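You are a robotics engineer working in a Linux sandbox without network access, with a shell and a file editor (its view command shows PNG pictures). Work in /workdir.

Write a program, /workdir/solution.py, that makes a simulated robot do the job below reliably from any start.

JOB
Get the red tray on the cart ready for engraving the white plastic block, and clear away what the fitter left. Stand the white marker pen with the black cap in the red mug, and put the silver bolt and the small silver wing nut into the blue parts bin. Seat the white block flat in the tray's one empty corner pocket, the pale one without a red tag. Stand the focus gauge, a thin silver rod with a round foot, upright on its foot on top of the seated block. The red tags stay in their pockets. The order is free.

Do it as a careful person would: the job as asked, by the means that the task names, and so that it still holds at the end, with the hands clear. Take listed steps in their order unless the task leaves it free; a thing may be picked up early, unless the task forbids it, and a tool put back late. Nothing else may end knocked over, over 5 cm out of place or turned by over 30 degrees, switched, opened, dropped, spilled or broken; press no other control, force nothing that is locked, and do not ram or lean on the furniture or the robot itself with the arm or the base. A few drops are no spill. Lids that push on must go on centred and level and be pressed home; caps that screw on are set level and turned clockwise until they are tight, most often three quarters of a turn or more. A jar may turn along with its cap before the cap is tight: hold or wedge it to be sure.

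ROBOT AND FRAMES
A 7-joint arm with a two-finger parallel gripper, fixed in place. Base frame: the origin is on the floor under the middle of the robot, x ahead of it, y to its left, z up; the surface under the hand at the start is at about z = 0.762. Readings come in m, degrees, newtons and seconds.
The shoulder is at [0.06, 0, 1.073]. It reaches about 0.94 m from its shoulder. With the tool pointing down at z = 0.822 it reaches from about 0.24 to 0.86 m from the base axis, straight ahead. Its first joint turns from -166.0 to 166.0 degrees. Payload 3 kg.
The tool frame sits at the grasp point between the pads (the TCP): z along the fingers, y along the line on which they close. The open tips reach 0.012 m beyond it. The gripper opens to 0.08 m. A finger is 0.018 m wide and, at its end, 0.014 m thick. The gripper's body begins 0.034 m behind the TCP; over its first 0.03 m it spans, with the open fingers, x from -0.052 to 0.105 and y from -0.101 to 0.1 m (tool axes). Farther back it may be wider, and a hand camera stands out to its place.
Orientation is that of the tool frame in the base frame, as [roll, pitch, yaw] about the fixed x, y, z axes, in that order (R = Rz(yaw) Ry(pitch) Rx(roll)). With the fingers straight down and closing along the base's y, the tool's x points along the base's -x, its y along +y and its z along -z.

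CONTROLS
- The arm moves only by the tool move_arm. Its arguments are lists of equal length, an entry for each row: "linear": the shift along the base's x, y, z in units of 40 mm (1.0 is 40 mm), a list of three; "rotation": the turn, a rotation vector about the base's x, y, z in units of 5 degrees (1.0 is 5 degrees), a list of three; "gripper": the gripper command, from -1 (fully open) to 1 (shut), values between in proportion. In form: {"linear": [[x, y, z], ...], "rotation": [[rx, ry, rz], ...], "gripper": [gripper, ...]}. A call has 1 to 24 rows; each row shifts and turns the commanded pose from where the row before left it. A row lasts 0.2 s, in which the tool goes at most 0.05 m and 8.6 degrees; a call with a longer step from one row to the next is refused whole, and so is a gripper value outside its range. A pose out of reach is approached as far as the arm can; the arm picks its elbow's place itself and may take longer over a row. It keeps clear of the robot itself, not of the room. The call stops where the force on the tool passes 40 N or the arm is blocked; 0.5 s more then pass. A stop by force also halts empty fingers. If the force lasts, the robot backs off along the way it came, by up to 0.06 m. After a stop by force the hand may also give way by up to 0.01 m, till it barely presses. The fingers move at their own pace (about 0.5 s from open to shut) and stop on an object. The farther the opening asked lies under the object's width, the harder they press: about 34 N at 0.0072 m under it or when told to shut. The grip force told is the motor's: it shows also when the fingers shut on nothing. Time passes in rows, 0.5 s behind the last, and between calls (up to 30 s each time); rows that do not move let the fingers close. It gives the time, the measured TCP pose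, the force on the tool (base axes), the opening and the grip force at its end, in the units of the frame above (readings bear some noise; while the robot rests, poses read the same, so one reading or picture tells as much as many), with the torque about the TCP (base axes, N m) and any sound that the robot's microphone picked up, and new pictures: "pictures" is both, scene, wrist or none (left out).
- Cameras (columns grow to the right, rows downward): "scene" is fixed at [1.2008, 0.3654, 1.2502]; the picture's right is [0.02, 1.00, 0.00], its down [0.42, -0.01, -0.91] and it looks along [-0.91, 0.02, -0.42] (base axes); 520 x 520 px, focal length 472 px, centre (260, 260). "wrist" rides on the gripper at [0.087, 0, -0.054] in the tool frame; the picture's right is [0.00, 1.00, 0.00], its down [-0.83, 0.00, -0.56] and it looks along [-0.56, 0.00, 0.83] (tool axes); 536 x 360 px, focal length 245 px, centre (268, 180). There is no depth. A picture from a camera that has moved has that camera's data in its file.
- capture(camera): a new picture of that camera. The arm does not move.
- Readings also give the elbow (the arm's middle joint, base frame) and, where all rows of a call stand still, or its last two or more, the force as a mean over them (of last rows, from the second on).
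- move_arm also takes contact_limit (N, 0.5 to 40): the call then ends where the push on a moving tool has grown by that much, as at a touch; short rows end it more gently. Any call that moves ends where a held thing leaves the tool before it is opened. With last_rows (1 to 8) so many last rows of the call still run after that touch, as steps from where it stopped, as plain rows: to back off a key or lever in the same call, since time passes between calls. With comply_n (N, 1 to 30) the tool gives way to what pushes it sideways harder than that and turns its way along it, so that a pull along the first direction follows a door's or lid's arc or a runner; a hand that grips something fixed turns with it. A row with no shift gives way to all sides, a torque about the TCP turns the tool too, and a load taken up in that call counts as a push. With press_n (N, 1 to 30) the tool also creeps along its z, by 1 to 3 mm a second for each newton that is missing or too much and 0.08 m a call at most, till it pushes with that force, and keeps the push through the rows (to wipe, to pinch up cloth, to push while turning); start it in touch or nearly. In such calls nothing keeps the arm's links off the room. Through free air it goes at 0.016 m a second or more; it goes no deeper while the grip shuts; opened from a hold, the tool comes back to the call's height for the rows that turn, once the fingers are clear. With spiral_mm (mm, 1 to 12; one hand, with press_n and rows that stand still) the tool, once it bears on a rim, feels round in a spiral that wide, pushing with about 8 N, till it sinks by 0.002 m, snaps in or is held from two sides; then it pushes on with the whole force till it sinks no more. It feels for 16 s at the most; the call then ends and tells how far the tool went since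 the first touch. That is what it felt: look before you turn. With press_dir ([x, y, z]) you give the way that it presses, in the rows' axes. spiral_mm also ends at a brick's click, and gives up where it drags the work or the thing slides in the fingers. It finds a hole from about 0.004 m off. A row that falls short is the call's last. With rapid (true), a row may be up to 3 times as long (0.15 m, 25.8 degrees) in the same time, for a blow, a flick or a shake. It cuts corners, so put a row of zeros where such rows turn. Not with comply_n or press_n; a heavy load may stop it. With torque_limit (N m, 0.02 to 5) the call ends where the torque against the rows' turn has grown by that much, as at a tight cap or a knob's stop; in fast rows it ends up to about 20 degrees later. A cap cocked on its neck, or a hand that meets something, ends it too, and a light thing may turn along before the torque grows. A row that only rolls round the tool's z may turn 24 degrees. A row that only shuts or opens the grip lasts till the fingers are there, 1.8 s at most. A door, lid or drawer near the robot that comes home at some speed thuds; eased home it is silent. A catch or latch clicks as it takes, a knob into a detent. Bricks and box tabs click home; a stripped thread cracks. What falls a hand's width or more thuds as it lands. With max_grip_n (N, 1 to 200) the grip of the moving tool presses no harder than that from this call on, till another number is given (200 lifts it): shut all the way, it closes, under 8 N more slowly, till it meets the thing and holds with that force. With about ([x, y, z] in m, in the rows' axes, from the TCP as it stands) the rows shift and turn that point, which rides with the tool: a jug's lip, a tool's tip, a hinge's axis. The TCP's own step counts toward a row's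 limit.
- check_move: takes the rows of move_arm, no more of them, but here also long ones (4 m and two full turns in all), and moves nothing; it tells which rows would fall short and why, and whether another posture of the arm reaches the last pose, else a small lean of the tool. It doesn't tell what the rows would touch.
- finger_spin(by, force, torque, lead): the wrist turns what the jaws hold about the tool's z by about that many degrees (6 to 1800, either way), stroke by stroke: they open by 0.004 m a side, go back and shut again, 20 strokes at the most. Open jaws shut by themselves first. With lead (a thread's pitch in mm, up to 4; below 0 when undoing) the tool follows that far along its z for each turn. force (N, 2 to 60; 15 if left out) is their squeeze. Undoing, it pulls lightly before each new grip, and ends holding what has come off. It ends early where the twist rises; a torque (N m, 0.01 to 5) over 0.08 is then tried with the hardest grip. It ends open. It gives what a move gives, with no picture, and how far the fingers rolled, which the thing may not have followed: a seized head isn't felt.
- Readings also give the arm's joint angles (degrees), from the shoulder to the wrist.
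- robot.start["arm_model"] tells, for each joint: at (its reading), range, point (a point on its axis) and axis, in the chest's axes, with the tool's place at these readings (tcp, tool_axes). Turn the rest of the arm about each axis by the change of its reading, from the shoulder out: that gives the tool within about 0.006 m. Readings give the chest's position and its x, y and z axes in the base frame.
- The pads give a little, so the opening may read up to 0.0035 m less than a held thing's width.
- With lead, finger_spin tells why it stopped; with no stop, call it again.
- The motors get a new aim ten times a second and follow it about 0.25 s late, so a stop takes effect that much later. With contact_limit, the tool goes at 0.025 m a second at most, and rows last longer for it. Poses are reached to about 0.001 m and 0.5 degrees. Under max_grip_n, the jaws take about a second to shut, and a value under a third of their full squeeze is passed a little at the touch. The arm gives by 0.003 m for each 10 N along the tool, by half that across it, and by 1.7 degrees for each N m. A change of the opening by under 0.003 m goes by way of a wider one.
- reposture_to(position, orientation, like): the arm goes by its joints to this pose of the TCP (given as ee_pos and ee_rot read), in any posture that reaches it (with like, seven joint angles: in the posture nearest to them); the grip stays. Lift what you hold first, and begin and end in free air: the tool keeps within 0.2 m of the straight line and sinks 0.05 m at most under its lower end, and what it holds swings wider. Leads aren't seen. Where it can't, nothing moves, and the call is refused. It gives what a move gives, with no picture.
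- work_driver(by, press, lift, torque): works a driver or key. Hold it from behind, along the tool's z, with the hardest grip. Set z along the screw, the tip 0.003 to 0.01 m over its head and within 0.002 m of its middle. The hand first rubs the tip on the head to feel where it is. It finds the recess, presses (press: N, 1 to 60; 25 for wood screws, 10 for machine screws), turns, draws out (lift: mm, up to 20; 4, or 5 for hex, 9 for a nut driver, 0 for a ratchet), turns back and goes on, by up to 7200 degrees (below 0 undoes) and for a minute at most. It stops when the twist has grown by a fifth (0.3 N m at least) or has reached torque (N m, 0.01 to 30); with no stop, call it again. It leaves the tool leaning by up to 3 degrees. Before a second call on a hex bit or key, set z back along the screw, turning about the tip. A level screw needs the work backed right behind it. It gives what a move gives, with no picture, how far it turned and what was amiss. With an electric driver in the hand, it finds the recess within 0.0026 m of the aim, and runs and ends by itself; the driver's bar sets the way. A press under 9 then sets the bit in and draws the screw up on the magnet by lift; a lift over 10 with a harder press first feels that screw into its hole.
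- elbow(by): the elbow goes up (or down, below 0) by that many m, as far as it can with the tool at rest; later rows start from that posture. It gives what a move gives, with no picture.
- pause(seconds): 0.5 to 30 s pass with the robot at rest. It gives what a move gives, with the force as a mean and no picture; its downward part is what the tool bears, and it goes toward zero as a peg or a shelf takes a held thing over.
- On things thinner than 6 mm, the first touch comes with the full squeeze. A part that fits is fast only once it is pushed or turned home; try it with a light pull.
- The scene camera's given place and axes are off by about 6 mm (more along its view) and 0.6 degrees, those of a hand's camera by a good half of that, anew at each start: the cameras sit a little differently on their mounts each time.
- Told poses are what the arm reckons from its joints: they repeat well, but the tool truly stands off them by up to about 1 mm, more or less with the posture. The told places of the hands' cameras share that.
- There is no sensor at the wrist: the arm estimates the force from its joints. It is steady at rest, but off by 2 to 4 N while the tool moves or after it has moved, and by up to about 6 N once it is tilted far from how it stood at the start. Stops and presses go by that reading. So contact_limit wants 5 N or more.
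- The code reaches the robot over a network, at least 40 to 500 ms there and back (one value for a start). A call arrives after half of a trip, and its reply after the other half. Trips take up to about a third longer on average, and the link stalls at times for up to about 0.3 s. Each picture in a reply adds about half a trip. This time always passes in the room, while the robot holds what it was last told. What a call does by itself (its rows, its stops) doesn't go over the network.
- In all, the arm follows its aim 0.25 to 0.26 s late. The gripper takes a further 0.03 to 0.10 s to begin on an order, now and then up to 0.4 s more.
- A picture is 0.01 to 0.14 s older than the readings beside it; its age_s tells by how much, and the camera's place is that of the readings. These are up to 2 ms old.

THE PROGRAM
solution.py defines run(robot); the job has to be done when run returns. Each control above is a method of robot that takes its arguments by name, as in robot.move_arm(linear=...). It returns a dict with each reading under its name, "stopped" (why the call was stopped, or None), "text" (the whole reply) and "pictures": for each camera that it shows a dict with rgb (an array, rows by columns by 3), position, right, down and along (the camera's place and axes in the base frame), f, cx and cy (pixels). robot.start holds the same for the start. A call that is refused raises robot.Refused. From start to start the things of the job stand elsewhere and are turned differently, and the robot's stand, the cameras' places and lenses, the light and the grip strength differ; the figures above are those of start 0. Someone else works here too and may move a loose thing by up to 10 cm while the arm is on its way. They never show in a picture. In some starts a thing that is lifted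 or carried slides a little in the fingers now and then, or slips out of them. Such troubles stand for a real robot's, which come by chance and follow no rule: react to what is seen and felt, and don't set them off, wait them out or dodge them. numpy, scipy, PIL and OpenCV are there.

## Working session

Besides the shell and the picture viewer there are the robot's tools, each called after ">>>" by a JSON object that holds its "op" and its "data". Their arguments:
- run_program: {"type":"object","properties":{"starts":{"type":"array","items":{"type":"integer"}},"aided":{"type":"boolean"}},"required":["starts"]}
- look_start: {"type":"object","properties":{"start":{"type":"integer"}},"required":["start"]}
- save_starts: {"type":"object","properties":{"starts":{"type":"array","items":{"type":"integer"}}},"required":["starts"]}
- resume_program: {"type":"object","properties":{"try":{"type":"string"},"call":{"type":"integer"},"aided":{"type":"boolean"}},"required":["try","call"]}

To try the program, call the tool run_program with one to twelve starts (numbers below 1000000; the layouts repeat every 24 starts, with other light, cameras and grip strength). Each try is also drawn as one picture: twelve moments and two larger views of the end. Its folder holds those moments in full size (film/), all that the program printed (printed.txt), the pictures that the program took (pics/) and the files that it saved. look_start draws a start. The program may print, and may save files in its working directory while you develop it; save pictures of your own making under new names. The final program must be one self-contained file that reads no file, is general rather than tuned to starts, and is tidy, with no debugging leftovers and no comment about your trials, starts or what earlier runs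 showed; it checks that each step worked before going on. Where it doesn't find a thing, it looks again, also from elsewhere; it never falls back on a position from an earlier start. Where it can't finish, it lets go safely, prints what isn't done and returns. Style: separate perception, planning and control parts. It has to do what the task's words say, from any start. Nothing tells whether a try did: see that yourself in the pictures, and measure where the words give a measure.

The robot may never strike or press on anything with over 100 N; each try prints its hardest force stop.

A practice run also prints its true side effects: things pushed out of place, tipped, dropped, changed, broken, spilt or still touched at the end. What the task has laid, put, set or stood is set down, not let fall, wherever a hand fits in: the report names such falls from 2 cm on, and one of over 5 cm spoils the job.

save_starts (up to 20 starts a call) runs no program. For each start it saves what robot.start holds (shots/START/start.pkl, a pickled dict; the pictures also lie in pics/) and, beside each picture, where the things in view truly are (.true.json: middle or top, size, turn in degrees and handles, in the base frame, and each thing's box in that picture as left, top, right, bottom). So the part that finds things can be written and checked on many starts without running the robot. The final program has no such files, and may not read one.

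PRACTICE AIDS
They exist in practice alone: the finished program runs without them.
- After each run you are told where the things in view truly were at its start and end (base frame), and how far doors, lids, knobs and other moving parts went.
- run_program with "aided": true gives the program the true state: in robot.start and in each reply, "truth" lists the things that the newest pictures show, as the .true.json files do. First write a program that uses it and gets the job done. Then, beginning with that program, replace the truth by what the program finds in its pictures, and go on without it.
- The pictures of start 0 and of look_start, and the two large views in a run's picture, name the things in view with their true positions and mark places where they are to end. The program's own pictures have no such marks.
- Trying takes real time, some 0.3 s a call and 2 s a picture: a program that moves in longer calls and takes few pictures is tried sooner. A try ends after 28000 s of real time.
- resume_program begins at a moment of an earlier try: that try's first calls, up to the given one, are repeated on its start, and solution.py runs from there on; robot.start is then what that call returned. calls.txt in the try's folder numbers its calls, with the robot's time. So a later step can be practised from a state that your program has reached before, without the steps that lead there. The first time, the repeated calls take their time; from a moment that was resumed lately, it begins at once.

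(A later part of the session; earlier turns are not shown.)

>>> {"op": "run_program", "data": {"starts": [1,2,3,4,5,6], "aided": true}}

```text
start 1: the program ran to its end; ended at 197 s after 168 calls; force stops 0; side effects: none; picture: runs/007_start1/film.png
truly, at the start (base frame, m): marker pen middle [0.332, 0.597, 0.778], turned -45.0 degrees; red mug middle [0.081, 0.668, 0.811], turned 41.0 degrees; bolt middle [0.586, 0.601, 0.778], turned -45.0 degrees; parts bin middle [0.556, 0.185, 0.824], turned 87.0 degrees; wing nut middle [0.451, 0.74, 0.779], turned -45.0 degrees; white plastic block middle [0.221, 0.345, 0.769], turned -50.0 degrees; red tray corner pocket top [0.504, 0.48, 0.766], turned -42.0 degrees; focus gauge middle [0.414, 0.397, 0.798], turned 124.0 degrees; nut middle [0.503, 0.144, 0.77], turned -152.0 degrees; nut middle [0.503, 0.172, 0.77], turned -163.0 degrees; nut middle [0.504, 0.204, 0.77], turned -174.0 degrees; nut middle [0.532, 0.14, 0.77], turned -135.0 degrees; nut middle [0.532, 0.171, 0.77], turned -168.0 degrees; nut middle [0.504, 0.234, 0.77], turned -135.0 degrees
truly, at the end (base frame, m): marker pen middle [0.057, 0.665, 0.832], turned -41.0 degrees; red mug middle [0.081, 0.668, 0.811], turned 41.0 degrees; parts bin middle [0.556, 0.185, 0.824], turned 87.0 degrees; white plastic block middle [0.504, 0.481, 0.773], turned -41.0 degrees; red tray corner pocket top [0.504, 0.48, 0.766], turned -41.0 degrees; focus gauge middle [0.504, 0.48, 0.817], turned 109.0 degrees; red tag blank middle [0.541, 0.521, 0.768], turned -41.0 degrees; red tag blank middle [0.443, 0.535, 0.768], turned -41.0 degrees; red tag blank middle [0.479, 0.576, 0.768], turned -41.0 degrees; red tag blank middle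 [0.592, 0.579, 0.768], turned -42.0 degrees; red tag blank middle [0.53, 0.634, 0.768], turned -42.0 degrees; red tray middle [0.474, 0.632, 0.765], turned -41.0 degrees; red tag blank middle [0.381, 0.589, 0.768], turned -41.0 degrees; red tag blank middle [0.417, 0.631, 0.768], turned -41.0 degrees; red tag blank middle [0.628, 0.62, 0.768], turned -41.0 degrees; red tag blank middle [0.567, 0.675, 0.768], turned -41.0 degrees
   elbow [ 38.4   4.4  19.  106.3  -1.   94.6   1.1] [ 38.3   4.4  19.  106.3  -1.1  94.6   0.8]
   elbow [ 59.5   5.4  40.8 106.3  -2.7  94.5   2.6] [ 59.5   5.4  40.8 106.3  -2.7  94.4   2.6]
   elbow [ 30.4  24.2  23.4 107.6 -12.5  50.2   3.1] [ 30.5  24.2  23.3 107.6 -12.4  50.2   3.2]
   elbow [ 21.8  39.7  32.   86.  -23.   61.3 -82.5] [ 28.3  37.4  23.3  86.4 -16.4  59.8 -85.8]
   elbow [  32.6   56.2   34.9   58.4  -29.5   73.5 -163.7] [  36.3   54.1   27.5   59.   -22.9   71.9 -166.1]
bolt grip 0.0088 ; placed False -0.0001
nut grip 0.0367 ; placed False 0.0
pen grip 0.0161 ;    elbow [ 19.6  21.3  65.9 124.7  31.1  25.1 -81.3] [ 26.   17.7  59.  123.9  38.6  27.3 -86.3]
placed False -0.0035
   elbow [ 22.5 -17.7  46.1 158.4  22.   35.7 -80.6] [ 37.6 -14.5  29.6 158.8  12.6  34.2 -73.9]
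block grip 0.0434 ; placed True 0.0
gauge grip 0.0077 ; placed True 0.0001

start 2: the program ran to its end; ended at 131 s after 106 calls; force stops 0; side effects: marker is still touched; picture: runs/007_start2/film.png
truly, at the start (base frame, m): marker pen middle [0.332, 0.597, 0.778], turned -45.0 degrees; red mug middle [0.128, 0.637, 0.811], turned -137.0 degrees; bolt middle [0.586, 0.601, 0.778], turned -45.0 degrees; parts bin middle [0.67, 0.133, 0.824], turned 34.0 degrees; wing nut middle [0.451, 0.74, 0.779], turned -45.0 degrees; white plastic block middle [0.363, 0.456, 0.769], turned -9.0 degrees; red tray corner pocket top [0.504, 0.48, 0.766], turned -42.0 degrees; focus gauge middle [0.328, 0.386, 0.798], turned 74.0 degrees; nut middle [0.628, 0.167, 0.77], turned 144.0 degrees; nut middle [0.655, 0.186, 0.77], turned 133.0 degrees; nut middle [0.645, 0.144, 0.77], turned 138.0 degrees; nut middle [0.678, 0.203, 0.77], turned 172.0 degrees
truly, at the end (base frame, m): marker pen middle [0.332, 0.596, 1.062], turned -45.0 degrees; red mug middle [0.128, 0.637, 0.811], turned -137.0 degrees; parts bin middle [0.67, 0.133, 0.824], turned 34.0 degrees; white plastic block middle [0.363, 0.456, 0.769], turned -9.0 degrees; red tray corner pocket top [0.504, 0.48, 0.766], turned -41.0 degrees; focus gauge middle [0.328, 0.386, 0.798], turned 74.0 degrees; red tag blank middle [0.381, 0.589, 0.768], turned -41.0 degrees; red tag blank middle [0.443, 0.535, 0.768], turned -41.0 degrees; red tag blank middle [0.417, 0.631, 0.768], turned -41.0 degrees; red tag blank middle [0.319, 0.644, 0.768], turned -42.0 degrees; red tag blank middle [0.479, 0.576, 0.768], turned -41.0 degrees; red tag blank middle [0.356, 0.685, 0.768], turned -41.0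 degrees; red tray middle [0.474, 0.632, 0.765], turned -41.0 degrees; red tag blank middle [0.468, 0.688, 0.768], turned -41.0 degrees; red tag blank middle [0.53, 0.634, 0.768], turned -41.0 degrees; red tag blank middle [0.541, 0.521, 0.768], turned -41.0 degrees
   elbow [ 42.2   4.6  15.1 105.9  -1.1  95.    1. ] [ 42.2   4.6  15.1 105.9  -1.   95.    1. ]
   elbow [ 63.    5.6  37.3 105.8  -2.6  95.    2.4] [ 62.9   5.6  37.3 105.8  -2.5  95.    2.4]
   elbow [ 34.9  23.5  18.4 107.5  -9.3  50.5   1.2] [ 34.8  23.5  18.5 107.5  -9.2  50.5   1.2]
   elbow [ 23.3  38.9  29.6  86.5 -20.5  60.1 -84. ] [ 31.6  36.5  18.8  86.9 -12.5  58.6 -88.1]
   elbow [  34.2   54.7   31.2   59.4  -26.5   71.8 -164.7] [  40.1   52.2   20.    60.2  -16.7   69.8 -168.4]
bolt grip 0.0086 ;    elbow [ 31.2  27.1 -23.4  97.   -5.1  72.8 -21.7] [ 31.2  27.1 -23.4  97.1  -5.1  72.8 -21.7]
placed False -0.0003
nut grip 0.0367 ;    elbow [ 33.   25.9 -23.4  98.8  -5.2  72.7 -20. ] [ 33.   25.9 -23.4  98.8  -5.2  72.7 -20. ]
placed False 0.0002
pen grip 0.0192 ;    REPOSTURE would fall short: row 15, 16, 17, 18 (row 15: the arm is stretched; short by 0.019 m and 18.0 degrees; no clear posture reaches the last pose from here; it does with the tool turned by [27.0, 3.0, -14.0] degrees about the base axes) [ 57.8  34.5  -1.5 107.7  50.9  43.   61.7]
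TROUBLE the arm cannot get there (it found no way there; nothing moved)

start 3: the program ran to its end; ended at 250 s after 166 calls; force stops 0; side effects: none; picture: runs/007_start3/film.png
truly, at the start (base frame, m): marker pen middle [0.367, 0.562, 0.778], turned -45.0 degrees; red mug middle [0.23, 0.334, 0.811], turned -129.0 degrees; bolt middle [0.621, 0.566, 0.778], turned -45.0 degrees; parts bin middle [0.559, 0.095, 0.824], turned -38.0 degrees; wing nut middle [0.486, 0.705, 0.779], turned -45.0 degrees; white plastic block middle [0.504, 0.286, 0.769], turned -46.0 degrees; red tray corner pocket top [0.54, 0.445, 0.766], turned -42.0 degrees; focus gauge middle [0.347, 0.214, 0.798], turned -133.0 degrees
truly, at the end (base frame, m): marker pen middle [0.228, 0.362, 0.835], turned -45.0 degrees; red mug middle [0.23, 0.334, 0.811], turned -129.0 degrees; parts bin middle [0.559, 0.095, 0.824], turned -38.0 degrees; white plastic block middle [0.54, 0.446, 0.773], turned -41.0 degrees; red tray corner pocket top [0.54, 0.445, 0.766], turned -41.0 degrees; focus gauge middle [0.542, 0.445, 0.817], turned -131.0 degrees; red tag blank middle [0.576, 0.486, 0.768], turned -41.0 degrees; red tag blank middle [0.478, 0.499, 0.768], turned -41.0 degrees; red tag blank middle [0.515, 0.541, 0.768], turned -41.0 degrees; red tag blank middle [0.627, 0.544, 0.768], turned -42.0 degrees; red tag blank middle [0.566, 0.598, 0.768], turned -41.0 degrees; red tray middle [0.509, 0.597, 0.765], turned -41.0 degrees; red tag blank middle [0.416, 0.554, 0.768], turned -41.0 degrees; red tag blank middle [0.453, 0.595, 0.768], turned -41.0 degrees; red tag blank middle [0.664, 0.585, 0.768], turned -41.0 degrees; red tag blank middle [0.602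, 0.639, 0.768], turned -41.0 degrees
   elbow [ 34.1   4.6 -23.9 106.2   1.5  94.6  -1.7] [ 34.1   4.6 -23.9 106.2   1.3  94.6  -1.7]
   elbow [  32.1   52.5   26.6   61.6  -22.2   70.4 -166.5] [  38.8   50.5   14.9   62.   -12.2   68.9 -170.4]
bolt grip 0.0086 ;    elbow [  23.8   -2.5  -16.3  139.9  -33.7   38.5 -110. ] [  23.9   -2.5  -16.3  139.9  -33.7   38.5 -110. ]
placed False 0.0002
nut grip 0.0365 ;    elbow [ 3.020e+01 -1.000e-01 -2.100e+01  1.371e+02 -3.230e+01  3.940e+01
 -1.097e+02] [ 3.030e+01 -1.000e-01 -2.090e+01  1.370e+02 -3.230e+01  3.940e+01
 -1.097e+02]
placed False -0.0001
pen grip 0.016 ;    inhand lifted pen [-1.  1.  3.] 4 0 0.016
   inhand over pen [-3.  3.  6.] 81 72 0.016
   inhand near pen [-2.  2.  7.] 80 72 0.016
placed True 0.0011
block grip 0.0436 ;    inhand over block [-0.  0.  5.] 1 0 0.0432
   inhand near block [-1. -0.  6.] 1 0 0.0432
placed True 0.0055
gauge grip 0.0076 ; placed True 0.0006

start 4: the program ran to its end; ended at 200 s after 169 calls; force stops 0; side effects: none; picture: runs/007_start4/film.png
truly, at the start (base frame, m): marker pen middle [0.607, 0.137, 0.778], turned -90.0 degrees; red mug middle [0.466, 0.255, 0.811], turned -8.0 degrees; bolt middle [0.789, -0.039, 0.778], turned -90.0 degrees; parts bin middle [0.42, -0.48, 0.824], turned 108.0 degrees; wing nut middle [0.792, 0.155, 0.779], turned -90.0 degrees; white plastic block middle [0.526, 0.027, 0.769], turned -1.0 degrees; red tray corner pocket top [0.646, -0.067, 0.766], turned -87.0 degrees; focus gauge middle [0.327, -0.136, 0.798], turned 107.0 degrees
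truly, at the end (base frame, m): marker pen middle [0.437, 0.251, 0.833], turned -150.0 degrees; red mug middle [0.466, 0.255, 0.811], turned -8.0 degrees; parts bin middle [0.42, -0.48, 0.824], turned 108.0 degrees; white plastic block middle [0.647, -0.067, 0.773], turned -87.0 degrees; red tray corner pocket top [0.646, -0.067, 0.766], turned -87.0 degrees; focus gauge middle [0.648, -0.068, 0.817], turned 93.0 degrees; red tag blank middle [0.701, -0.064, 0.768], turned -87.0 degrees; red tag blank middle [0.641, 0.015, 0.768], turned -87.0 degrees; red tag blank middle [0.696, 0.018, 0.768], turned -87.0 degrees; red tag blank middle [0.778, -0.059, 0.768], turned -87.0 degrees; red tag blank middle [0.772, 0.023, 0.768], turned -87.0 degrees; red tray middle [0.732, 0.062, 0.765], turned -87.0 degrees; red tag blank middle [0.636, 0.097, 0.768], turned -87.0 degrees; red tag blank middle [0.691, 0.101, 0.768], turned -87.0 degrees; red tag blank middle [0.833, -0.056, 0.768], turned -87.0 degrees; red tag blank middle [0.828, 0.026, 0.768], turned -87.0 degrees
   elbow [ 21.5   4.6 -16.9 106.    1.   94.8  -1. ] [ 21.6   4.5 -16.8 106.    0.9  94.8  -1. ]
   elbow [ -2.1   4.9 -35.9 106.4   2.3  94.4  -2. ] [ -2.1   4.9 -35.9 106.5   2.2  94.3  -2. ]
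   elbow [ 28.   21.4 -23.3 111.4  11.2  49.5  73.8] [ 27.9  21.4 -23.3 111.4  11.2  49.5  73.6]
   elbow [ 14.1  11.9 -15.3 124.1   4.9  44.5 -10. ] [ 14.1  11.9 -15.4 124.1   4.9  44.5  -9.8]
bolt grip 0.0086 ; placed False 0.0003
nut grip 0.0365 ; placed False 0.0007
pen grip 0.0192 ;    elbow [   2.6   26.8   35.4   95.1   -8.3  102.6 -168.6] [  14.5   23.9   21.1   95.3   -3.8  102.  -172.8]
placed True -0.003
block grip 0.0432 ; placed True 0.0003
   elbow [ -11.   -28.4  -23.8  160.9    0.8   58.9 -138.8] [ -22.8  -26.6  -11.2  160.5    7.4   59.7 -144.1]
gauge grip 0.0074 ; placed True 0.0002

start 5: the program ran to its end; ended at 235 s after 214 calls; force stops 0; side effects: none; picture: runs/007_start5/film.png
truly, at the start (base frame, m): marker pen middle [0.367, 0.562, 0.778], turned -45.0 degrees; red mug middle [0.231, 0.378, 0.811], turned -37.0 degrees; bolt middle [0.621, 0.566, 0.778], turned -45.0 degrees; parts bin middle [0.564, 0.043, 0.824], turned 75.0 degrees; wing nut middle [0.486, 0.705, 0.779], turned -45.0 degrees; white plastic block middle [0.488, 0.243, 0.769], turned 148.0 degrees; red tray corner pocket top [0.54, 0.445, 0.766], turned -41.0 degrees; focus gauge middle [0.356, 0.401, 0.798], turned -130.0 degrees; red tag blank middle [0.354, 0.609, 0.768], turned -41.0 degrees
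truly, at the end (base frame, m): marker pen middle [0.336, 0.562, 0.771], turned -39.0 degrees; red mug middle [0.231, 0.378, 0.811], turned -37.0 degrees; parts bin middle [0.564, 0.043, 0.824], turned 75.0 degrees; white plastic block middle [0.54, 0.445, 0.773], turned 139.0 degrees; red tray corner pocket top [0.54, 0.445, 0.766], turned -41.0 degrees; focus gauge middle [0.539, 0.445, 0.817], turned -131.0 degrees; red tag blank middle [0.576, 0.486, 0.768], turned -41.0 degrees; red tag blank middle [0.478, 0.5, 0.768], turned -41.0 degrees; red tag blank middle [0.514, 0.541, 0.768], turned -41.0 degrees; red tag blank middle [0.627, 0.544, 0.768], turned -41.0 degrees; red tag blank middle [0.565, 0.599, 0.768], turned -41.0 degrees; red tray middle [0.509, 0.597, 0.765], turned -41.0 degrees; red tag blank middle [0.416, 0.554, 0.768], turned -41.0 degrees; red tag blank middle [0.452, 0.595, 0.768], turned -41.0 degrees; red tag blank middle [0.664, 0.585, 0.768], turned -41.0 degrees; red tag blank middle [0.602, 0.64, 0.768], turned -41.0 degrees
   elbow [ 44.8   5.2 -35.1 106.2   2.6  94.6  -2.4] [ 44.8   5.1 -35.1 106.2   2.5  94.6  -2.4]
   elbow [ 25.4  36.1  21.4  88.1 -14.5  58.8 -87.8] [ 25.4  36.   21.3  88.2 -14.5  58.8 -87.7]
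   elbow [  28.8   54.5   33.2   60.9  -28.1   72.  -164. ] [  32.3   52.7   26.5   61.3  -22.2   70.7 -166.2]
bolt grip 0.0086 ; placed False 0.0001
nut grip 0.0364 ; placed False 0.0002
pen grip 0.0158 ;    LOST the pen slipped out of the fingers [0.3341 0.5951 0.8363] low pen
pen grip 0.0158 ;    LOST the pen slipped out of the fingers [0.3242 0.5983 0.8352] low pen
pen grip 0.0158 ;    LOST the pen slipped out of the fingers [0.3176 0.6026 0.8357] low pen
block grip 0.0432 ;    LOST the block slipped out of the fingers [0.5401 0.4445 0.8447] lifted block
   elbow [ 25.5  28.9  19.7 102.7 -12.3  50.6 -87.3] [ 25.3  29.   19.8 102.6 -12.   50.6 -87.5]
block grip 0.0432 ;    elbow [ 25.9  37.2  18.4 102.5 -16.1  43.1 -86.2] [ 25.9  37.2  18.4 102.5 -16.1  43.  -86.2]
placed True -0.0001
   elbow [ 37.2   1.1  16.5 134.5  -0.9  44.5   4.8] [ 37.2   1.2  16.5 134.4  -0.9  44.6   4.6]
gauge grip 0.0076 ; placed True 0.0002

start 6: the program ran to its end; ended at 201 s after 171 calls; force stops 0; side effects: none; picture: runs/007_start6/film.png
truly, at the start (base frame, m): marker pen middle [0.657, 0.088, 0.778], turned -90.0 degrees; red mug middle [0.382, 0.265, 0.811], turned 159.0 degrees; bolt middle [0.839, -0.089, 0.778], turned -90.0 degrees; parts bin middle [0.391, -0.392, 0.824], turned 162.0 degrees; wing nut middle [0.842, 0.105, 0.779], turned -90.0 degrees; white plastic block middle [0.478, -0.207, 0.769], turned -86.0 degrees; red tray corner pocket top [0.696, -0.117, 0.766], turned -87.0 degrees; focus gauge middle [0.323, 0.027, 0.798], turned 27.0 degrees; nut middle [0.398, -0.419, 0.77], turned -94.0 degrees; nut middle [0.429, -0.427, 0.77], turned -60.0 degrees; nut middle [0.331, -0.429, 0.77], turned -60.0 degrees; nut middle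 [0.359, -0.437, 0.77], turned -99.0 degrees
truly, at the end (base frame, m): marker pen middle [0.387, 0.253, 0.833], turned -153.0 degrees; red mug middle [0.382, 0.265, 0.811], turned 159.0 degrees; parts bin middle [0.391, -0.392, 0.824], turned 162.0 degrees; white plastic block middle [0.696, -0.117, 0.773], turned -86.0 degrees; red tray corner pocket top [0.696, -0.117, 0.766], turned -86.0 degrees; focus gauge middle [0.697, -0.116, 0.817], turned 34.0 degrees; red tag blank middle [0.751, -0.114, 0.768], turned -86.0 degrees; red tag blank middle [0.691, -0.035, 0.768], turned -86.0 degrees; red tag blank middle [0.746, -0.032, 0.768], turned -86.0 degrees; red tag blank middle [0.828, -0.109, 0.768], turned -87.0 degrees; red tag blank middle [0.823, -0.027, 0.768], turned -86.0 degrees; red tray middle [0.782, 0.012, 0.765], turned -86.0 degrees; red tag blank middle [0.686, 0.047, 0.768], turned -86.0 degrees; red tag blank middle [0.741, 0.051, 0.768], turned -86.0 degrees; red tag blank middle [0.883, -0.106, 0.768], turned -86.0 degrees; red tag blank middle [0.878, -0.023, 0.768], turned -86.0 degrees
   elbow [-18.7   4.7 -23.1 106.    1.2  94.8  -1.2] [-18.7   4.6 -23.1 106.1   1.2  94.7  -1.3]
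   elbow [ 24.4   4.5  19.3 106.3  -1.2  94.5   1. ] [ 24.3   4.5  19.2 106.3  -1.1  94.5   0.9]
   elbow [ -22.3   48.3   26.7   69.4  -21.2   67.3 -166.6] [ -16.    46.3   16.7   69.8  -12.9   65.9 -170.1]
bolt grip 0.0085 ;    elbow [-21.5   4.4 -25.  126.6  -0.9  70.7 -29.4] [-21.5   4.4 -25.  126.6  -1.   70.7 -29.5]
placed False 0.0002
nut grip 0.0365 ;    elbow [-23.5   6.3 -24.9 124.2  -1.   71.4 -31.7] [-23.5   6.3 -24.9 124.2  -1.   71.4 -31.7]
placed False -0.0001
pen grip 0.0192 ; placed False -0.004
   elbow [ -1.8   0.6 -24.6 143.3   1.3  36.4  58.4] [ -1.8   0.6 -24.6 143.3   1.2  36.4  58.3]
block grip 0.0435 ; placed True -0.0001
gauge grip 0.0075 ; placed True 0.0002
```

```bash
cd /workdir && ls -R . | head -80 && cat dev/src/0_head.py
```

```text
.:
__pycache__
dev
pics
runs
shots
solution.py
start0

./__pycache__:
solution.cpython-313.pyc

./dev:
a.png
b.png
base1.py
cal0.npy
explore1.py
job_truth.py
lg.py
m.py
meas.py
mont.py
plan_test.py
planes.py
scene0.png
scene1.png
scene2.png
scene3.png
src
t.py

./dev/src:
0_head.py
2_plan.py
3_control.py

./pics:

./runs:
003_start0
004_start0
005_start0
006_start0
006_start23
007_start1
007_start2
007_start3
007_start4
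007_start5
007_start6

./runs/003_start0:
calls.txt
film
film.png
log.pkl
pics
printed.txt
solution.py

./runs/003_start0/film:
00_0s.png
01_2s.png
02_8s.png
03_15s.png
04_18s.png
05_21s.png
06_21s.png
07_28s.png
08_34s.png
09_39s.png
10_42s.png
11_43s.png

./runs/003_start0/pics:
000_scene.json
000_scene.png
000_wrist.json
000_wrist.png
"""Clears the red tray, seats the white block in it and stands the focus gauge on the block.

The parts, in order: geometry, perception, planning, control, and the job that joins them.
Lengths are in metres and angles in degrees. Poses are in the base frame unless said otherwise.
"""
from dataclasses import dataclass
from itertools import product

import cv2
import numpy as np
from scipy.optimize import least_squares
from scipy.spatial.transform import Rotation

# ======================================================================================
# Geometry
# ======================================================================================

X, Y, Z = np.eye(3)

CART_Z = 0.762
TRAY_SIZE = (0.345, 0.2575, 0.007)
POCKET_SIZE = (0.0775, 0.0495, 0.003)
POCKET_COLUMNS = (-0.124, -0.0413, 0.0413, 0.124)
POCKET_ROWS = (-0.094, -0.0387, 0.0387, 0.094)
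BLOCK_SIZE = (0.072, 0.044, 0.015)
BIN_SIZE = (0.148, 0.233, 0.125)
BIN_FRONT_HEIGHT, BIN_FLOOR = 0.064, 0.004
MUG_RADIUS, MUG_BORE, MUG_HEIGHT, MUG_FLOOR = 0.038, 0.034, 0.097, 0.009
PEN_LENGTH, PEN_RADIUS = 0.135, 0.009
FOOT_RADIUS, FOOT_HEIGHT = 0.013, 0.005
TAB_CENTRE, TAB_SIZE = (-0.0055, 0.0, 0.061), (0.0115, 0.007, 0.022)


def turn(axis, degrees):
    """The rotation matrix for a turn about an axis; several angles give several matrices."""
    return Rotation.from_rotvec(np.multiply.outer(degrees, axis), degrees=True).as_matrix()


def wrap(degrees):
    return (degrees + 180.0) % 360.0 - 180.0


def heading(vector):
    return np.degrees(np.arctan2(vector[1], vector[0]))


def unit(vectors):
    return vectors / np.maximum(np.linalg.norm(vectors, axis=-1, keepdims=True), 1e-12)


class Pose:
    """A rigid placement that takes a point x to R x + p."""

    def __init__(self, p=(0.0, 0.0, 0.0), R=np.eye(3)):
        self.p = np.array(p, float)
        self.R = np.array(R, float)

    def __matmul__(self, other):
        return Pose(self.apply(other.p), self.R @ other.R)

    def apply(self, points):
        return np.asarray(points) @ self.R.T + self.p

    def local(self, points):
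        return (np.asarray(points) - self.p) @ self.R

    def inverse(self):
        return Pose(-self.p @ self.R, self.R.T)

    def raised(self, height):
        return Pose(self.p + height * Z, self.R)

    def distance(self, other):
        return float(np.linalg.norm(self.p - other.p))

    def angle(self, other):
        return float(np.degrees(Rotation.from_matrix(self.R.T @ other.R).magnitude()))


def hand_turn(yaw, pitch=0.0, roll=0.0):
    """Fingers down and the camera facing the heading yaw; pitch raises the camera's side."""
    return turn(Z, yaw) @ turn(X, roll) @ np.diag([-1.0, 1.0, -1.0]) @ turn(Y, pitch)


class Box:
    def __init__(self, centre, size, R=np.eye(3)):
        self.pose, self.half = Pose(centre, R), np.array(size) / 2

    def distance(self, points):
        beyond = np.abs(self.pose.local(points)) - self.half
        return np.linalg.norm(np.maximum(beyond, 0), axis=-1) + np.minimum(beyond.max(-1), 0)

    def surface(self, step):
        ticks = [np.linspace(-h, h, int(np.ceil(2 * h / step)) + 1) for h in self.half]
        grid = np.array(list(product(*ticks)))
        return self.pose.apply(grid[np.isclose(np.abs(grid), self.half).any(1)])


class Tube:
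    """A cylinder about the z axis, solid unless it has a bore."""

    def __init__(self, radius, low, high, bore=None):
        self.radius, self.low, self.high, self.bore = radius, low, high, bore

    def distance(self, points):
        r = np.hypot(points[..., 0], points[..., 1])
        side = r - self.radius if self.bore is None else np.maximum(r - self.radius, self.bore - r)
        end = np.maximum(points[..., 2] - self.high, self.low - points[..., 2])
        return np.hypot(np.maximum(side, 0), np.maximum(end, 0)) + np.minimum(np.maximum(side, end), 0)

    def surface(self, step):
        angles = np.linspace(0, 2 * np.pi, int(np.ceil(2 * np.pi * self.radius / step)), endpoint=False)
        heights = np.linspace(self.low, self.high, int(np.ceil((self.high - self.low) / step)) + 1)
        return np.array([(self.radius * np.cos(a), self.radius * np.sin(a), z) for a in angles for z in heights])


# Each thing's frame has its origin under its middle, on whatever it rests on.
SOLIDS = {
    "bin": [Box((side * 0.0725, 0, 0.0625), (0.005, BIN_SIZE[1], BIN_SIZE[2])) for side in (-1, 1)] + [
        Box((0, 0.113, 0.0625), (BIN_SIZE[0], 0.007, BIN_SIZE[2])),
        Box((0, 0.108, 0.115), (BIN_SIZE[0], 0.017, 0.020)),
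        Box((0, -0.114, BIN_FRONT_HEIGHT / 2), (BIN_SIZE[0], 0.010, BIN_FRONT_HEIGHT)),
        Box((0, 0, 0.006), (0.14, 0.22, 0.012))],
    "mug": [Tube(MUG_RADIUS, 0, MUG_HEIGHT, MUG_BORE), Box((0.057, 0, 0.052), (0.040, 0.012, 0.074))],
    "block": [Box((0, 0, BLOCK_SIZE[2] / 2), BLOCK_SIZE)],
    "gauge": [Tube(FOOT_RADIUS, 0, FOOT_HEIGHT), Box((-0.004, 0, 0.036), (0.015, 0.007, 0.072))],
    "pen": [Box((0, 0, PEN_RADIUS), (PEN_LENGTH, 2 * PEN_RADIUS, 2 * PEN_RADIUS))],
    "bolt": [Box((0, 0, 0.007), (0.058, 0.010, 0.010)), Box((-0.0255, 0, 0.0085), (0.007, 0.019, 0.017))],
    "nut": [Tube(0.007, 0, 0.009), Box((0, 0, 0.013), (0.038, 0.004, 0.012))],
}

# The hand without its fingers, in the tool frame: palm, side box, camera with stalk, and wrist.
HAND_SOLIDS = [
    Box((0, 0, -0.047), (0.050, 0.203, 0.026)),
    Box((0, 0, -0.084), (0.064, 0.204, 0.048)),
    Box((0, 0.008, -0.120), (0.072, 0.190, 0.024)),
    Box((0, -0.045, -0.135), (0.072, 0.090, 0.040)),
    Box((-0.041, 0, -0.067), (0.022, 0.032, 0.046)),
    Box((0.097, 0, -0.070), (0.026, 0.026, 0.026), turn(Y, -34)),
    Box((0.058, 0, -0.086), (0.066, 0.012, 0.012), turn(Y, -22)),
    Tube(0.045, -0.25, -0.10),
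]
FINGER_TIP, FINGER_WIDTH = 0.012, 0.018
MAX_OPENING = 0.08


def finger_solids(opening):
    """Both fingers at an opening, in the tool frame."""
    return [Box((0, side * (opening / 2 + y), z), size) for side in (-1, 1) for y, z, size in (
        (0.0075, 0.0, (FINGER_WIDTH, 0.015, 2 * FINGER_TIP)),
        (0.0160, -0.024, (0.022, 0.020, 0.024)))]


def surface(solids, step):
    return np.vstack([solid.surface(step) for solid in solids])
```

```bash
cd /workdir && cat dev/src/2_plan.py
```

```text
# ======================================================================================
# Planning
# ======================================================================================

class Trouble(Exception):
    """A step could not be planned or did not work."""


class Kinematics:
    """The arm's joints, from the model that the robot tells at the start."""

    STRETCHED_ELBOW = 28.0
    ROOM_WEIGHTS = (1, 1, 1, 2.5, 1, 1, 0.8)

    def __init__(self, start):
        model = start["arm_model"]
        chest = Pose(start["chest position"], np.transpose(start["chest axes"]))
        self.at = np.radians(model["at"])
        self.limits = np.radians(model["range"])
        self.limits[3, 0] = np.radians(self.STRETCHED_ELBOW)
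        self.points = chest.apply(model["point"])
        self.axes = unit(np.array(model["axis"]) @ chest.R.T)
        self.tool = chest @ Pose(model["tcp"], np.transpose(model["tool_axes"]))
        self.shoulder = self.points[1]

    def azimuth(self, point):
        return heading(point - self.shoulder)

    def radius(self, point):
        return float(np.hypot(*(point - self.shoulder)[:2]))

    def point_at(self, azimuth, radius, z):
        return np.append(self.shoulder[:2] + radius * turn(Z, azimuth)[:2, 0], z)

    def forward(self, q):
        """For rows of joint angles (radians): tool places and turns, joint points and axes."""
        R, p = np.tile(np.eye(3), (len(q), 1, 1)), np.zeros((len(q), 3))
        points, axes = [], []
        for point, axis, angle in zip(self.points, self.axes, (q - self.at).T):
            points.append(R @ point + p)
            axes.append(R @ axis)
            R = R @ turn(axis, np.degrees(angle))
            p = points[-1] - R @ point
        return R @ self.tool.p + p, R @ self.tool.R, np.stack(points, 1), np.stack(axes, 1)

    def solve(self, poses):
        """Elbow-up joint angles for tool poses, and the degrees left to the nearest joint limit.

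        The slack is negative where the pose is out of reach.
        """
        goal_p, goal_R = np.array([pose.p for pose in poses]), np.array([pose.R for pose in poses])
        azimuths = np.array([self.azimuth(pose.p) for pose in poses])
        twists = np.array([split_turn(pose.R)[1] for pose in poses])
        q = np.radians(np.tile([0.0, 25.0, 0.0, 105.0, 0.0, 50.0, 0.0], (len(poses), 1)))
        q[:, 0] = np.radians(azimuths)
        q[:, 6] = np.radians(wrap(azimuths - twists + 45) - 45)
        for _ in range(40):
            p, R, points, axes = self.forward(q)
            twist = Rotation.from_matrix(goal_R @ R.transpose(0, 2, 1)).as_rotvec()
            error = np.hstack([goal_p - p, 0.3 * twist])
            J = np.concatenate([np.cross(axes, p[:, None] - points), 0.3 * axes], 2).transpose(0, 2, 1)
            drift = -0.3 * q * [0, 0, 1, 0, 0.2, 0, 0]
            wanted = error[..., None] - J @ drift[..., None]
            damped = J @ J.transpose(0, 2, 1) + 2e-5 * np.eye(6)
            step = drift + (J.transpose(0, 2, 1) @ np.linalg.solve(damped, wanted))[..., 0]
            step /= np.maximum(np.abs(step).max(1, keepdims=True) / 0.3, 1)
            q = np.clip(q + step, *self.limits.T)
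        room = np.degrees(np.minimum(q - self.limits[:, 0], self.limits[:, 1] - q))
        slack = (room * self.ROOM_WEIGHTS).min(1)
        return q, np.where(np.linalg.norm(error, axis=1) < 0.002, slack, -1.0)

    def wrist_balls(self, q):
        """Centres and radii of balls that cover the wrist and the forearm."""
        _, _, points, axes = (part[0] for part in self.forward(q[None]))
        wrist, across, back = points[5], axes[5], -axes[4]
        places = [(0, 0, 0.052), (0.04, 0, 0.052), (0.08, 0, 0.050), (0.075, 0.06, 0.045),
                  (0.06, 0.12, 0.050), (0.02, 0.19, 0.060), (0, 0.26, 0.060)]
        return np.array([wrist + a * across + b * back for a, b, _ in places]), np.array(places)[:, 2]


def split_turn(R):
    """A tool's turn as a tilt away from straight down (rotation vector) and a heading."""
    axis = np.cross(-Z, R[:, 2])
    tilt = unit(axis) * np.arctan2(np.linalg.norm(axis), -R[2, 2])
    return tilt, heading(-Rotation.from_rotvec(-tilt).apply(R[:, 0]))


@dataclass
class Option:
    """A tool pose to choose from, the fingers' opening there, and how unwelcome it is."""
    tool: Pose
    opening: float
    cost: float = 0.0
    width: float = 0.0
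    skew: float = 0.0


@dataclass
class Load:
    """The thing in the hand, its pose in the tool frame, and the opening that holds it."""
    name: str
    in_tool: Pose
    width: float


def grasp_options(name, thing, floor):
    """Ways to take a thing that rests on a floor of the given height."""
    options = []

    def add(point, yaw, pitch, width, gap, cost, tip_clearance=0.002, skew=0.0):
        tool = Pose(thing.apply(point), hand_turn(heading(thing.R[:, 0]) + yaw + skew, pitch))
        tilt = np.radians(abs(pitch))
        tool.p[2] = max(tool.p[2], floor + tip_clearance + FINGER_TIP * np.cos(tilt) + FINGER_WIDTH / 2 * np.sin(tilt))
        options.append(Option(tool, min(width + 2 * gap, MAX_OPENING), cost + abs(pitch) / 30, width, skew))

    pitches = (0, 10, -10, 18, -18, 25, -25, 33, 40)
    for yaw, camera_side in ((0, -1), (180, 1)):
        if name == "block":
            for pitch, shift in product(pitches[:7], (0, 0.012, -0.012)):
                add((shift, 0, 0), yaw, pitch, BLOCK_SIZE[1], 0.010, 60 * abs(shift), 0.0055)
            for pitch in pitches[:7]:
                add((0, 0, 0), yaw + 90, pitch, BLOCK_SIZE[0], 0.010, 3.0, 0.0055)
        elif name == "gauge":
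            for pitch, skew in product(pitches, (0, 20, -20, 40, -40)):
                add(TAB_CENTRE, yaw, pitch, TAB_SIZE[1], 0.016, abs(skew) / 20, skew=skew)
            for pitch in pitches:
                add(TAB_CENTRE, yaw + 90, pitch, TAB_SIZE[0], 0.014, 1.5)
        elif name == "bolt":
            for pitch in pitches:
                add((camera_side * 0.009 - 0.002, 0, 0), yaw, pitch, 0.010, 0.013, 0.0)
                add((0, 0, 0), yaw + 90, pitch, 0.058, 0.010, 1.5)
        elif name == "nut":
            for pitch in pitches:
                add((0, 0, 0.021), yaw + 90, pitch, 0.038, 0.010, 0.0)
                add((0, 0, 0), yaw, pitch, 0.013, 0.012, 2.5, 0.0015)
        elif name == "pen":
            for pitch, cost in ((32, -1.0), (22, 0.0), (10, 1.0)):
                add((-camera_side * 0.047, 0, 0), yaw, pitch, 2 * PEN_RADIUS, 0.011, cost)
            for pitch, cost in ((-18, 1.5), (-8, 2.5)):
                add((camera_side * 0.052, 0, 0), yaw, pitch, 2 * PEN_RADIUS, 0.011, cost)
    return options


def bin_options(load, bin_pose):
    """Low releases over the bin's front half.

    The bin is narrower than the hand with its camera. So the hand is pitched until a side wall
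    passes under the camera's stalk, and rolled until the palm clears the low front wall.
    """
    wanted = -0.048 if load.name == "bolt" else -0.028
    opening = min(load.width + 0.012, MAX_OPENING)
    return [Option(bin_pose @ Pose((-side * 0.037, along, height), hand_turn(90 - side * 90, pitch, -side * 8)),
                   opening, 250 * (height - 0.039) + 30 * abs(along - wanted) + abs(pitch - 20) / 20)
            for side, pitch, along, height in product(
                (1, -1), (20, 10), (-0.048, -0.038, -0.028), (0.039, 0.042, 0.046, 0.054))]


def mug_options(load, mug):
    """The pen's long end down on the mug's floor, its top leaning away from the hand."""
    grip = load.in_tool.inverse()
    end = -np.sign(grip.p[0])
    tip = Pose((end * PEN_LENGTH / 2, 0, PEN_RADIUS), turn(Z, 90 - end * 90))
    options = []
    for lean, azimuth in product((18, 9), range(0, 360, 15)):
        offset = (MUG_HEIGHT - MUG_FLOOR) / 2 * np.tan(np.radians(lean))
        place = Pose(mug.p, turn(Z, azimuth)) @ Pose(
            (offset, 0, MUG_FLOOR + PEN_RADIUS * np.sin(np.radians(lean))), turn(Y, 90 - lean))
        options.append(Option(place @ tip.inverse() @ grip, load.width + 0.016, (18 - lean) / 9))
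    return options


def resting_options(load, place, yaws, gap):
    """The held thing level at a place, turned by any of the yaws."""
    return [Option(place @ Pose(R=turn(Z, yaw)) @ load.in_tool.inverse(), min(load.width + 2 * gap, MAX_OPENING))
            for yaw in yaws]


class Planner:
    """Chooses tool poses and routes that are in reach and clear of the things on the cart."""

    MIN_CLEARANCE, GOOD_CLEARANCE, ROUTE_CLEARANCE = 0.004, 0.020, 0.025
    MIN_SLACK, GOOD_SLACK = 4.0, 20.0

    def __init__(self, kinematics, things):
        self.kinematics, self.things = kinematics, things
        self.hand_points = surface(HAND_SOLIDS, 0.007)

    def gap(self, points, ignore=(), radii=0.0):
        """The least distance from points, or balls, to the known things."""
        gaps = [1.0]
        radii = np.broadcast_to(radii, len(points))
        for name, thing in self.things.items():
            if name in SOLIDS and name not in ignore:
                near = np.linalg.norm(points - thing.p, axis=1) < 0.22 + radii
                if near.any():
                    local = thing.local(points[near])
                    gaps += [(solid.distance(local) - radii[near]).min() for solid in SOLIDS[name]]
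        return min(gaps)

    def clearance(self, option, q, target, floor):
        """The least gap of hand and wrist on the straight way down to an option."""
        hand = option.tool.apply(self.hand_points)
        fingers = option.tool.apply(surface(finger_solids(option.opening), 0.007))
        balls, radii = self.kinematics.wrist_balls(q)
        gaps = [hand[:, 2].min() - floor]
        for height in (0.0, 0.015, 0.035, 0.06, 0.09, 0.12):
            up = height * Z
            gaps += [self.gap(hand + up), self.gap(fingers + up, (target,)), self.gap(balls + up, radii=radii)]
            if min(gaps) < self.MIN_CLEARANCE:
                break
        return min(gaps)

    def ranked(self, options, target, floor, now, hover):
        """Yields the options that can be reached from above, the best first."""
        q, slack = self.kinematics.solve([option.tool.raised(h) for h in (0, hover) for option in options])
        slack = slack.reshape(2, -1).min(0)
        costs = [option.cost + now.angle(option.tool) / 200 + 2 * max(0, 1 - left / self.GOOD_SLACK)
                 for option, left in zip(options, slack)]
        checked = []
        for i in np.argsort(costs):
            if slack[i] < self.MIN_SLACK:
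                continue
            while checked and checked[0][0] <= costs[i]:
                yield options[checked.pop(0)[1]]
            clearance = self.clearance(options[i], q[i], target, floor)
            if clearance >= self.MIN_CLEARANCE:
                checked = sorted(checked + [(costs[i] + 2 * max(0, 1 - clearance / self.GOOD_CLEARANCE), i)])
        yield from (options[i] for _, i in checked)

    def in_reach(self, poses):
        """Those of the poses that the arm reaches with some room in its joints."""
        _, slack = self.kinematics.solve(poses)
        return [pose for pose, left in zip(poses, slack) if left >= self.MIN_SLACK]

    def swing(self, start, goal, last_joint, steps=16):
        """Poses on an arc round the shoulder, turning the way that the last joint allows."""
        kin = self.kinematics
        goal_joint = np.degrees(kin.solve([goal])[0][0, 6])
        ends = []
        for pose, joint in ((start, last_joint), (goal, goal_joint)):
            azimuth = kin.azimuth(pose.p)
            tilt, twist = split_turn(turn(Z, -azimuth) @ pose.R)
            ends.append([azimuth, kin.radius(pose.p), pose.p[2], wrap(twist + joint) - joint, *tilt])
        return [Pose(kin.point_at(azimuth, radius, z),
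                     turn(Z, azimuth) @ Rotation.from_rotvec(tilt).as_matrix() @ hand_turn(twist))
                for azimuth, radius, z, twist, *tilt in np.linspace(*ends, steps + 1)]

    def route(self, start, goal, last_joint, opening, load=None):
        """Up, across and down, no higher than it takes to pass over all things."""
        points = [self.hand_points[::3], surface(finger_solids(opening), 0.01)]
        if load:
            points.append(load.in_tool.apply(surface(SOLIDS[load.name], 0.01)))
        points = np.vstack(points)
        arc = self.swing(start, goal, last_joint)
        floor = CART_Z + TRAY_SIZE[2]
        for height in np.arange(min(start.p[2], goal.p[2]), 1.3, 0.015):
            across = [Pose((*pose.p[:2], max(pose.p[2], height)), pose.R) for pose in arc]
            swept = (pose.apply(points) for pose in across)
            if all(min(self.gap(part), part[:, 2].min() - floor) >= self.ROUTE_CLEARANCE for part in swept):
                return across + [goal]
        raise Trouble("no clear route")
```

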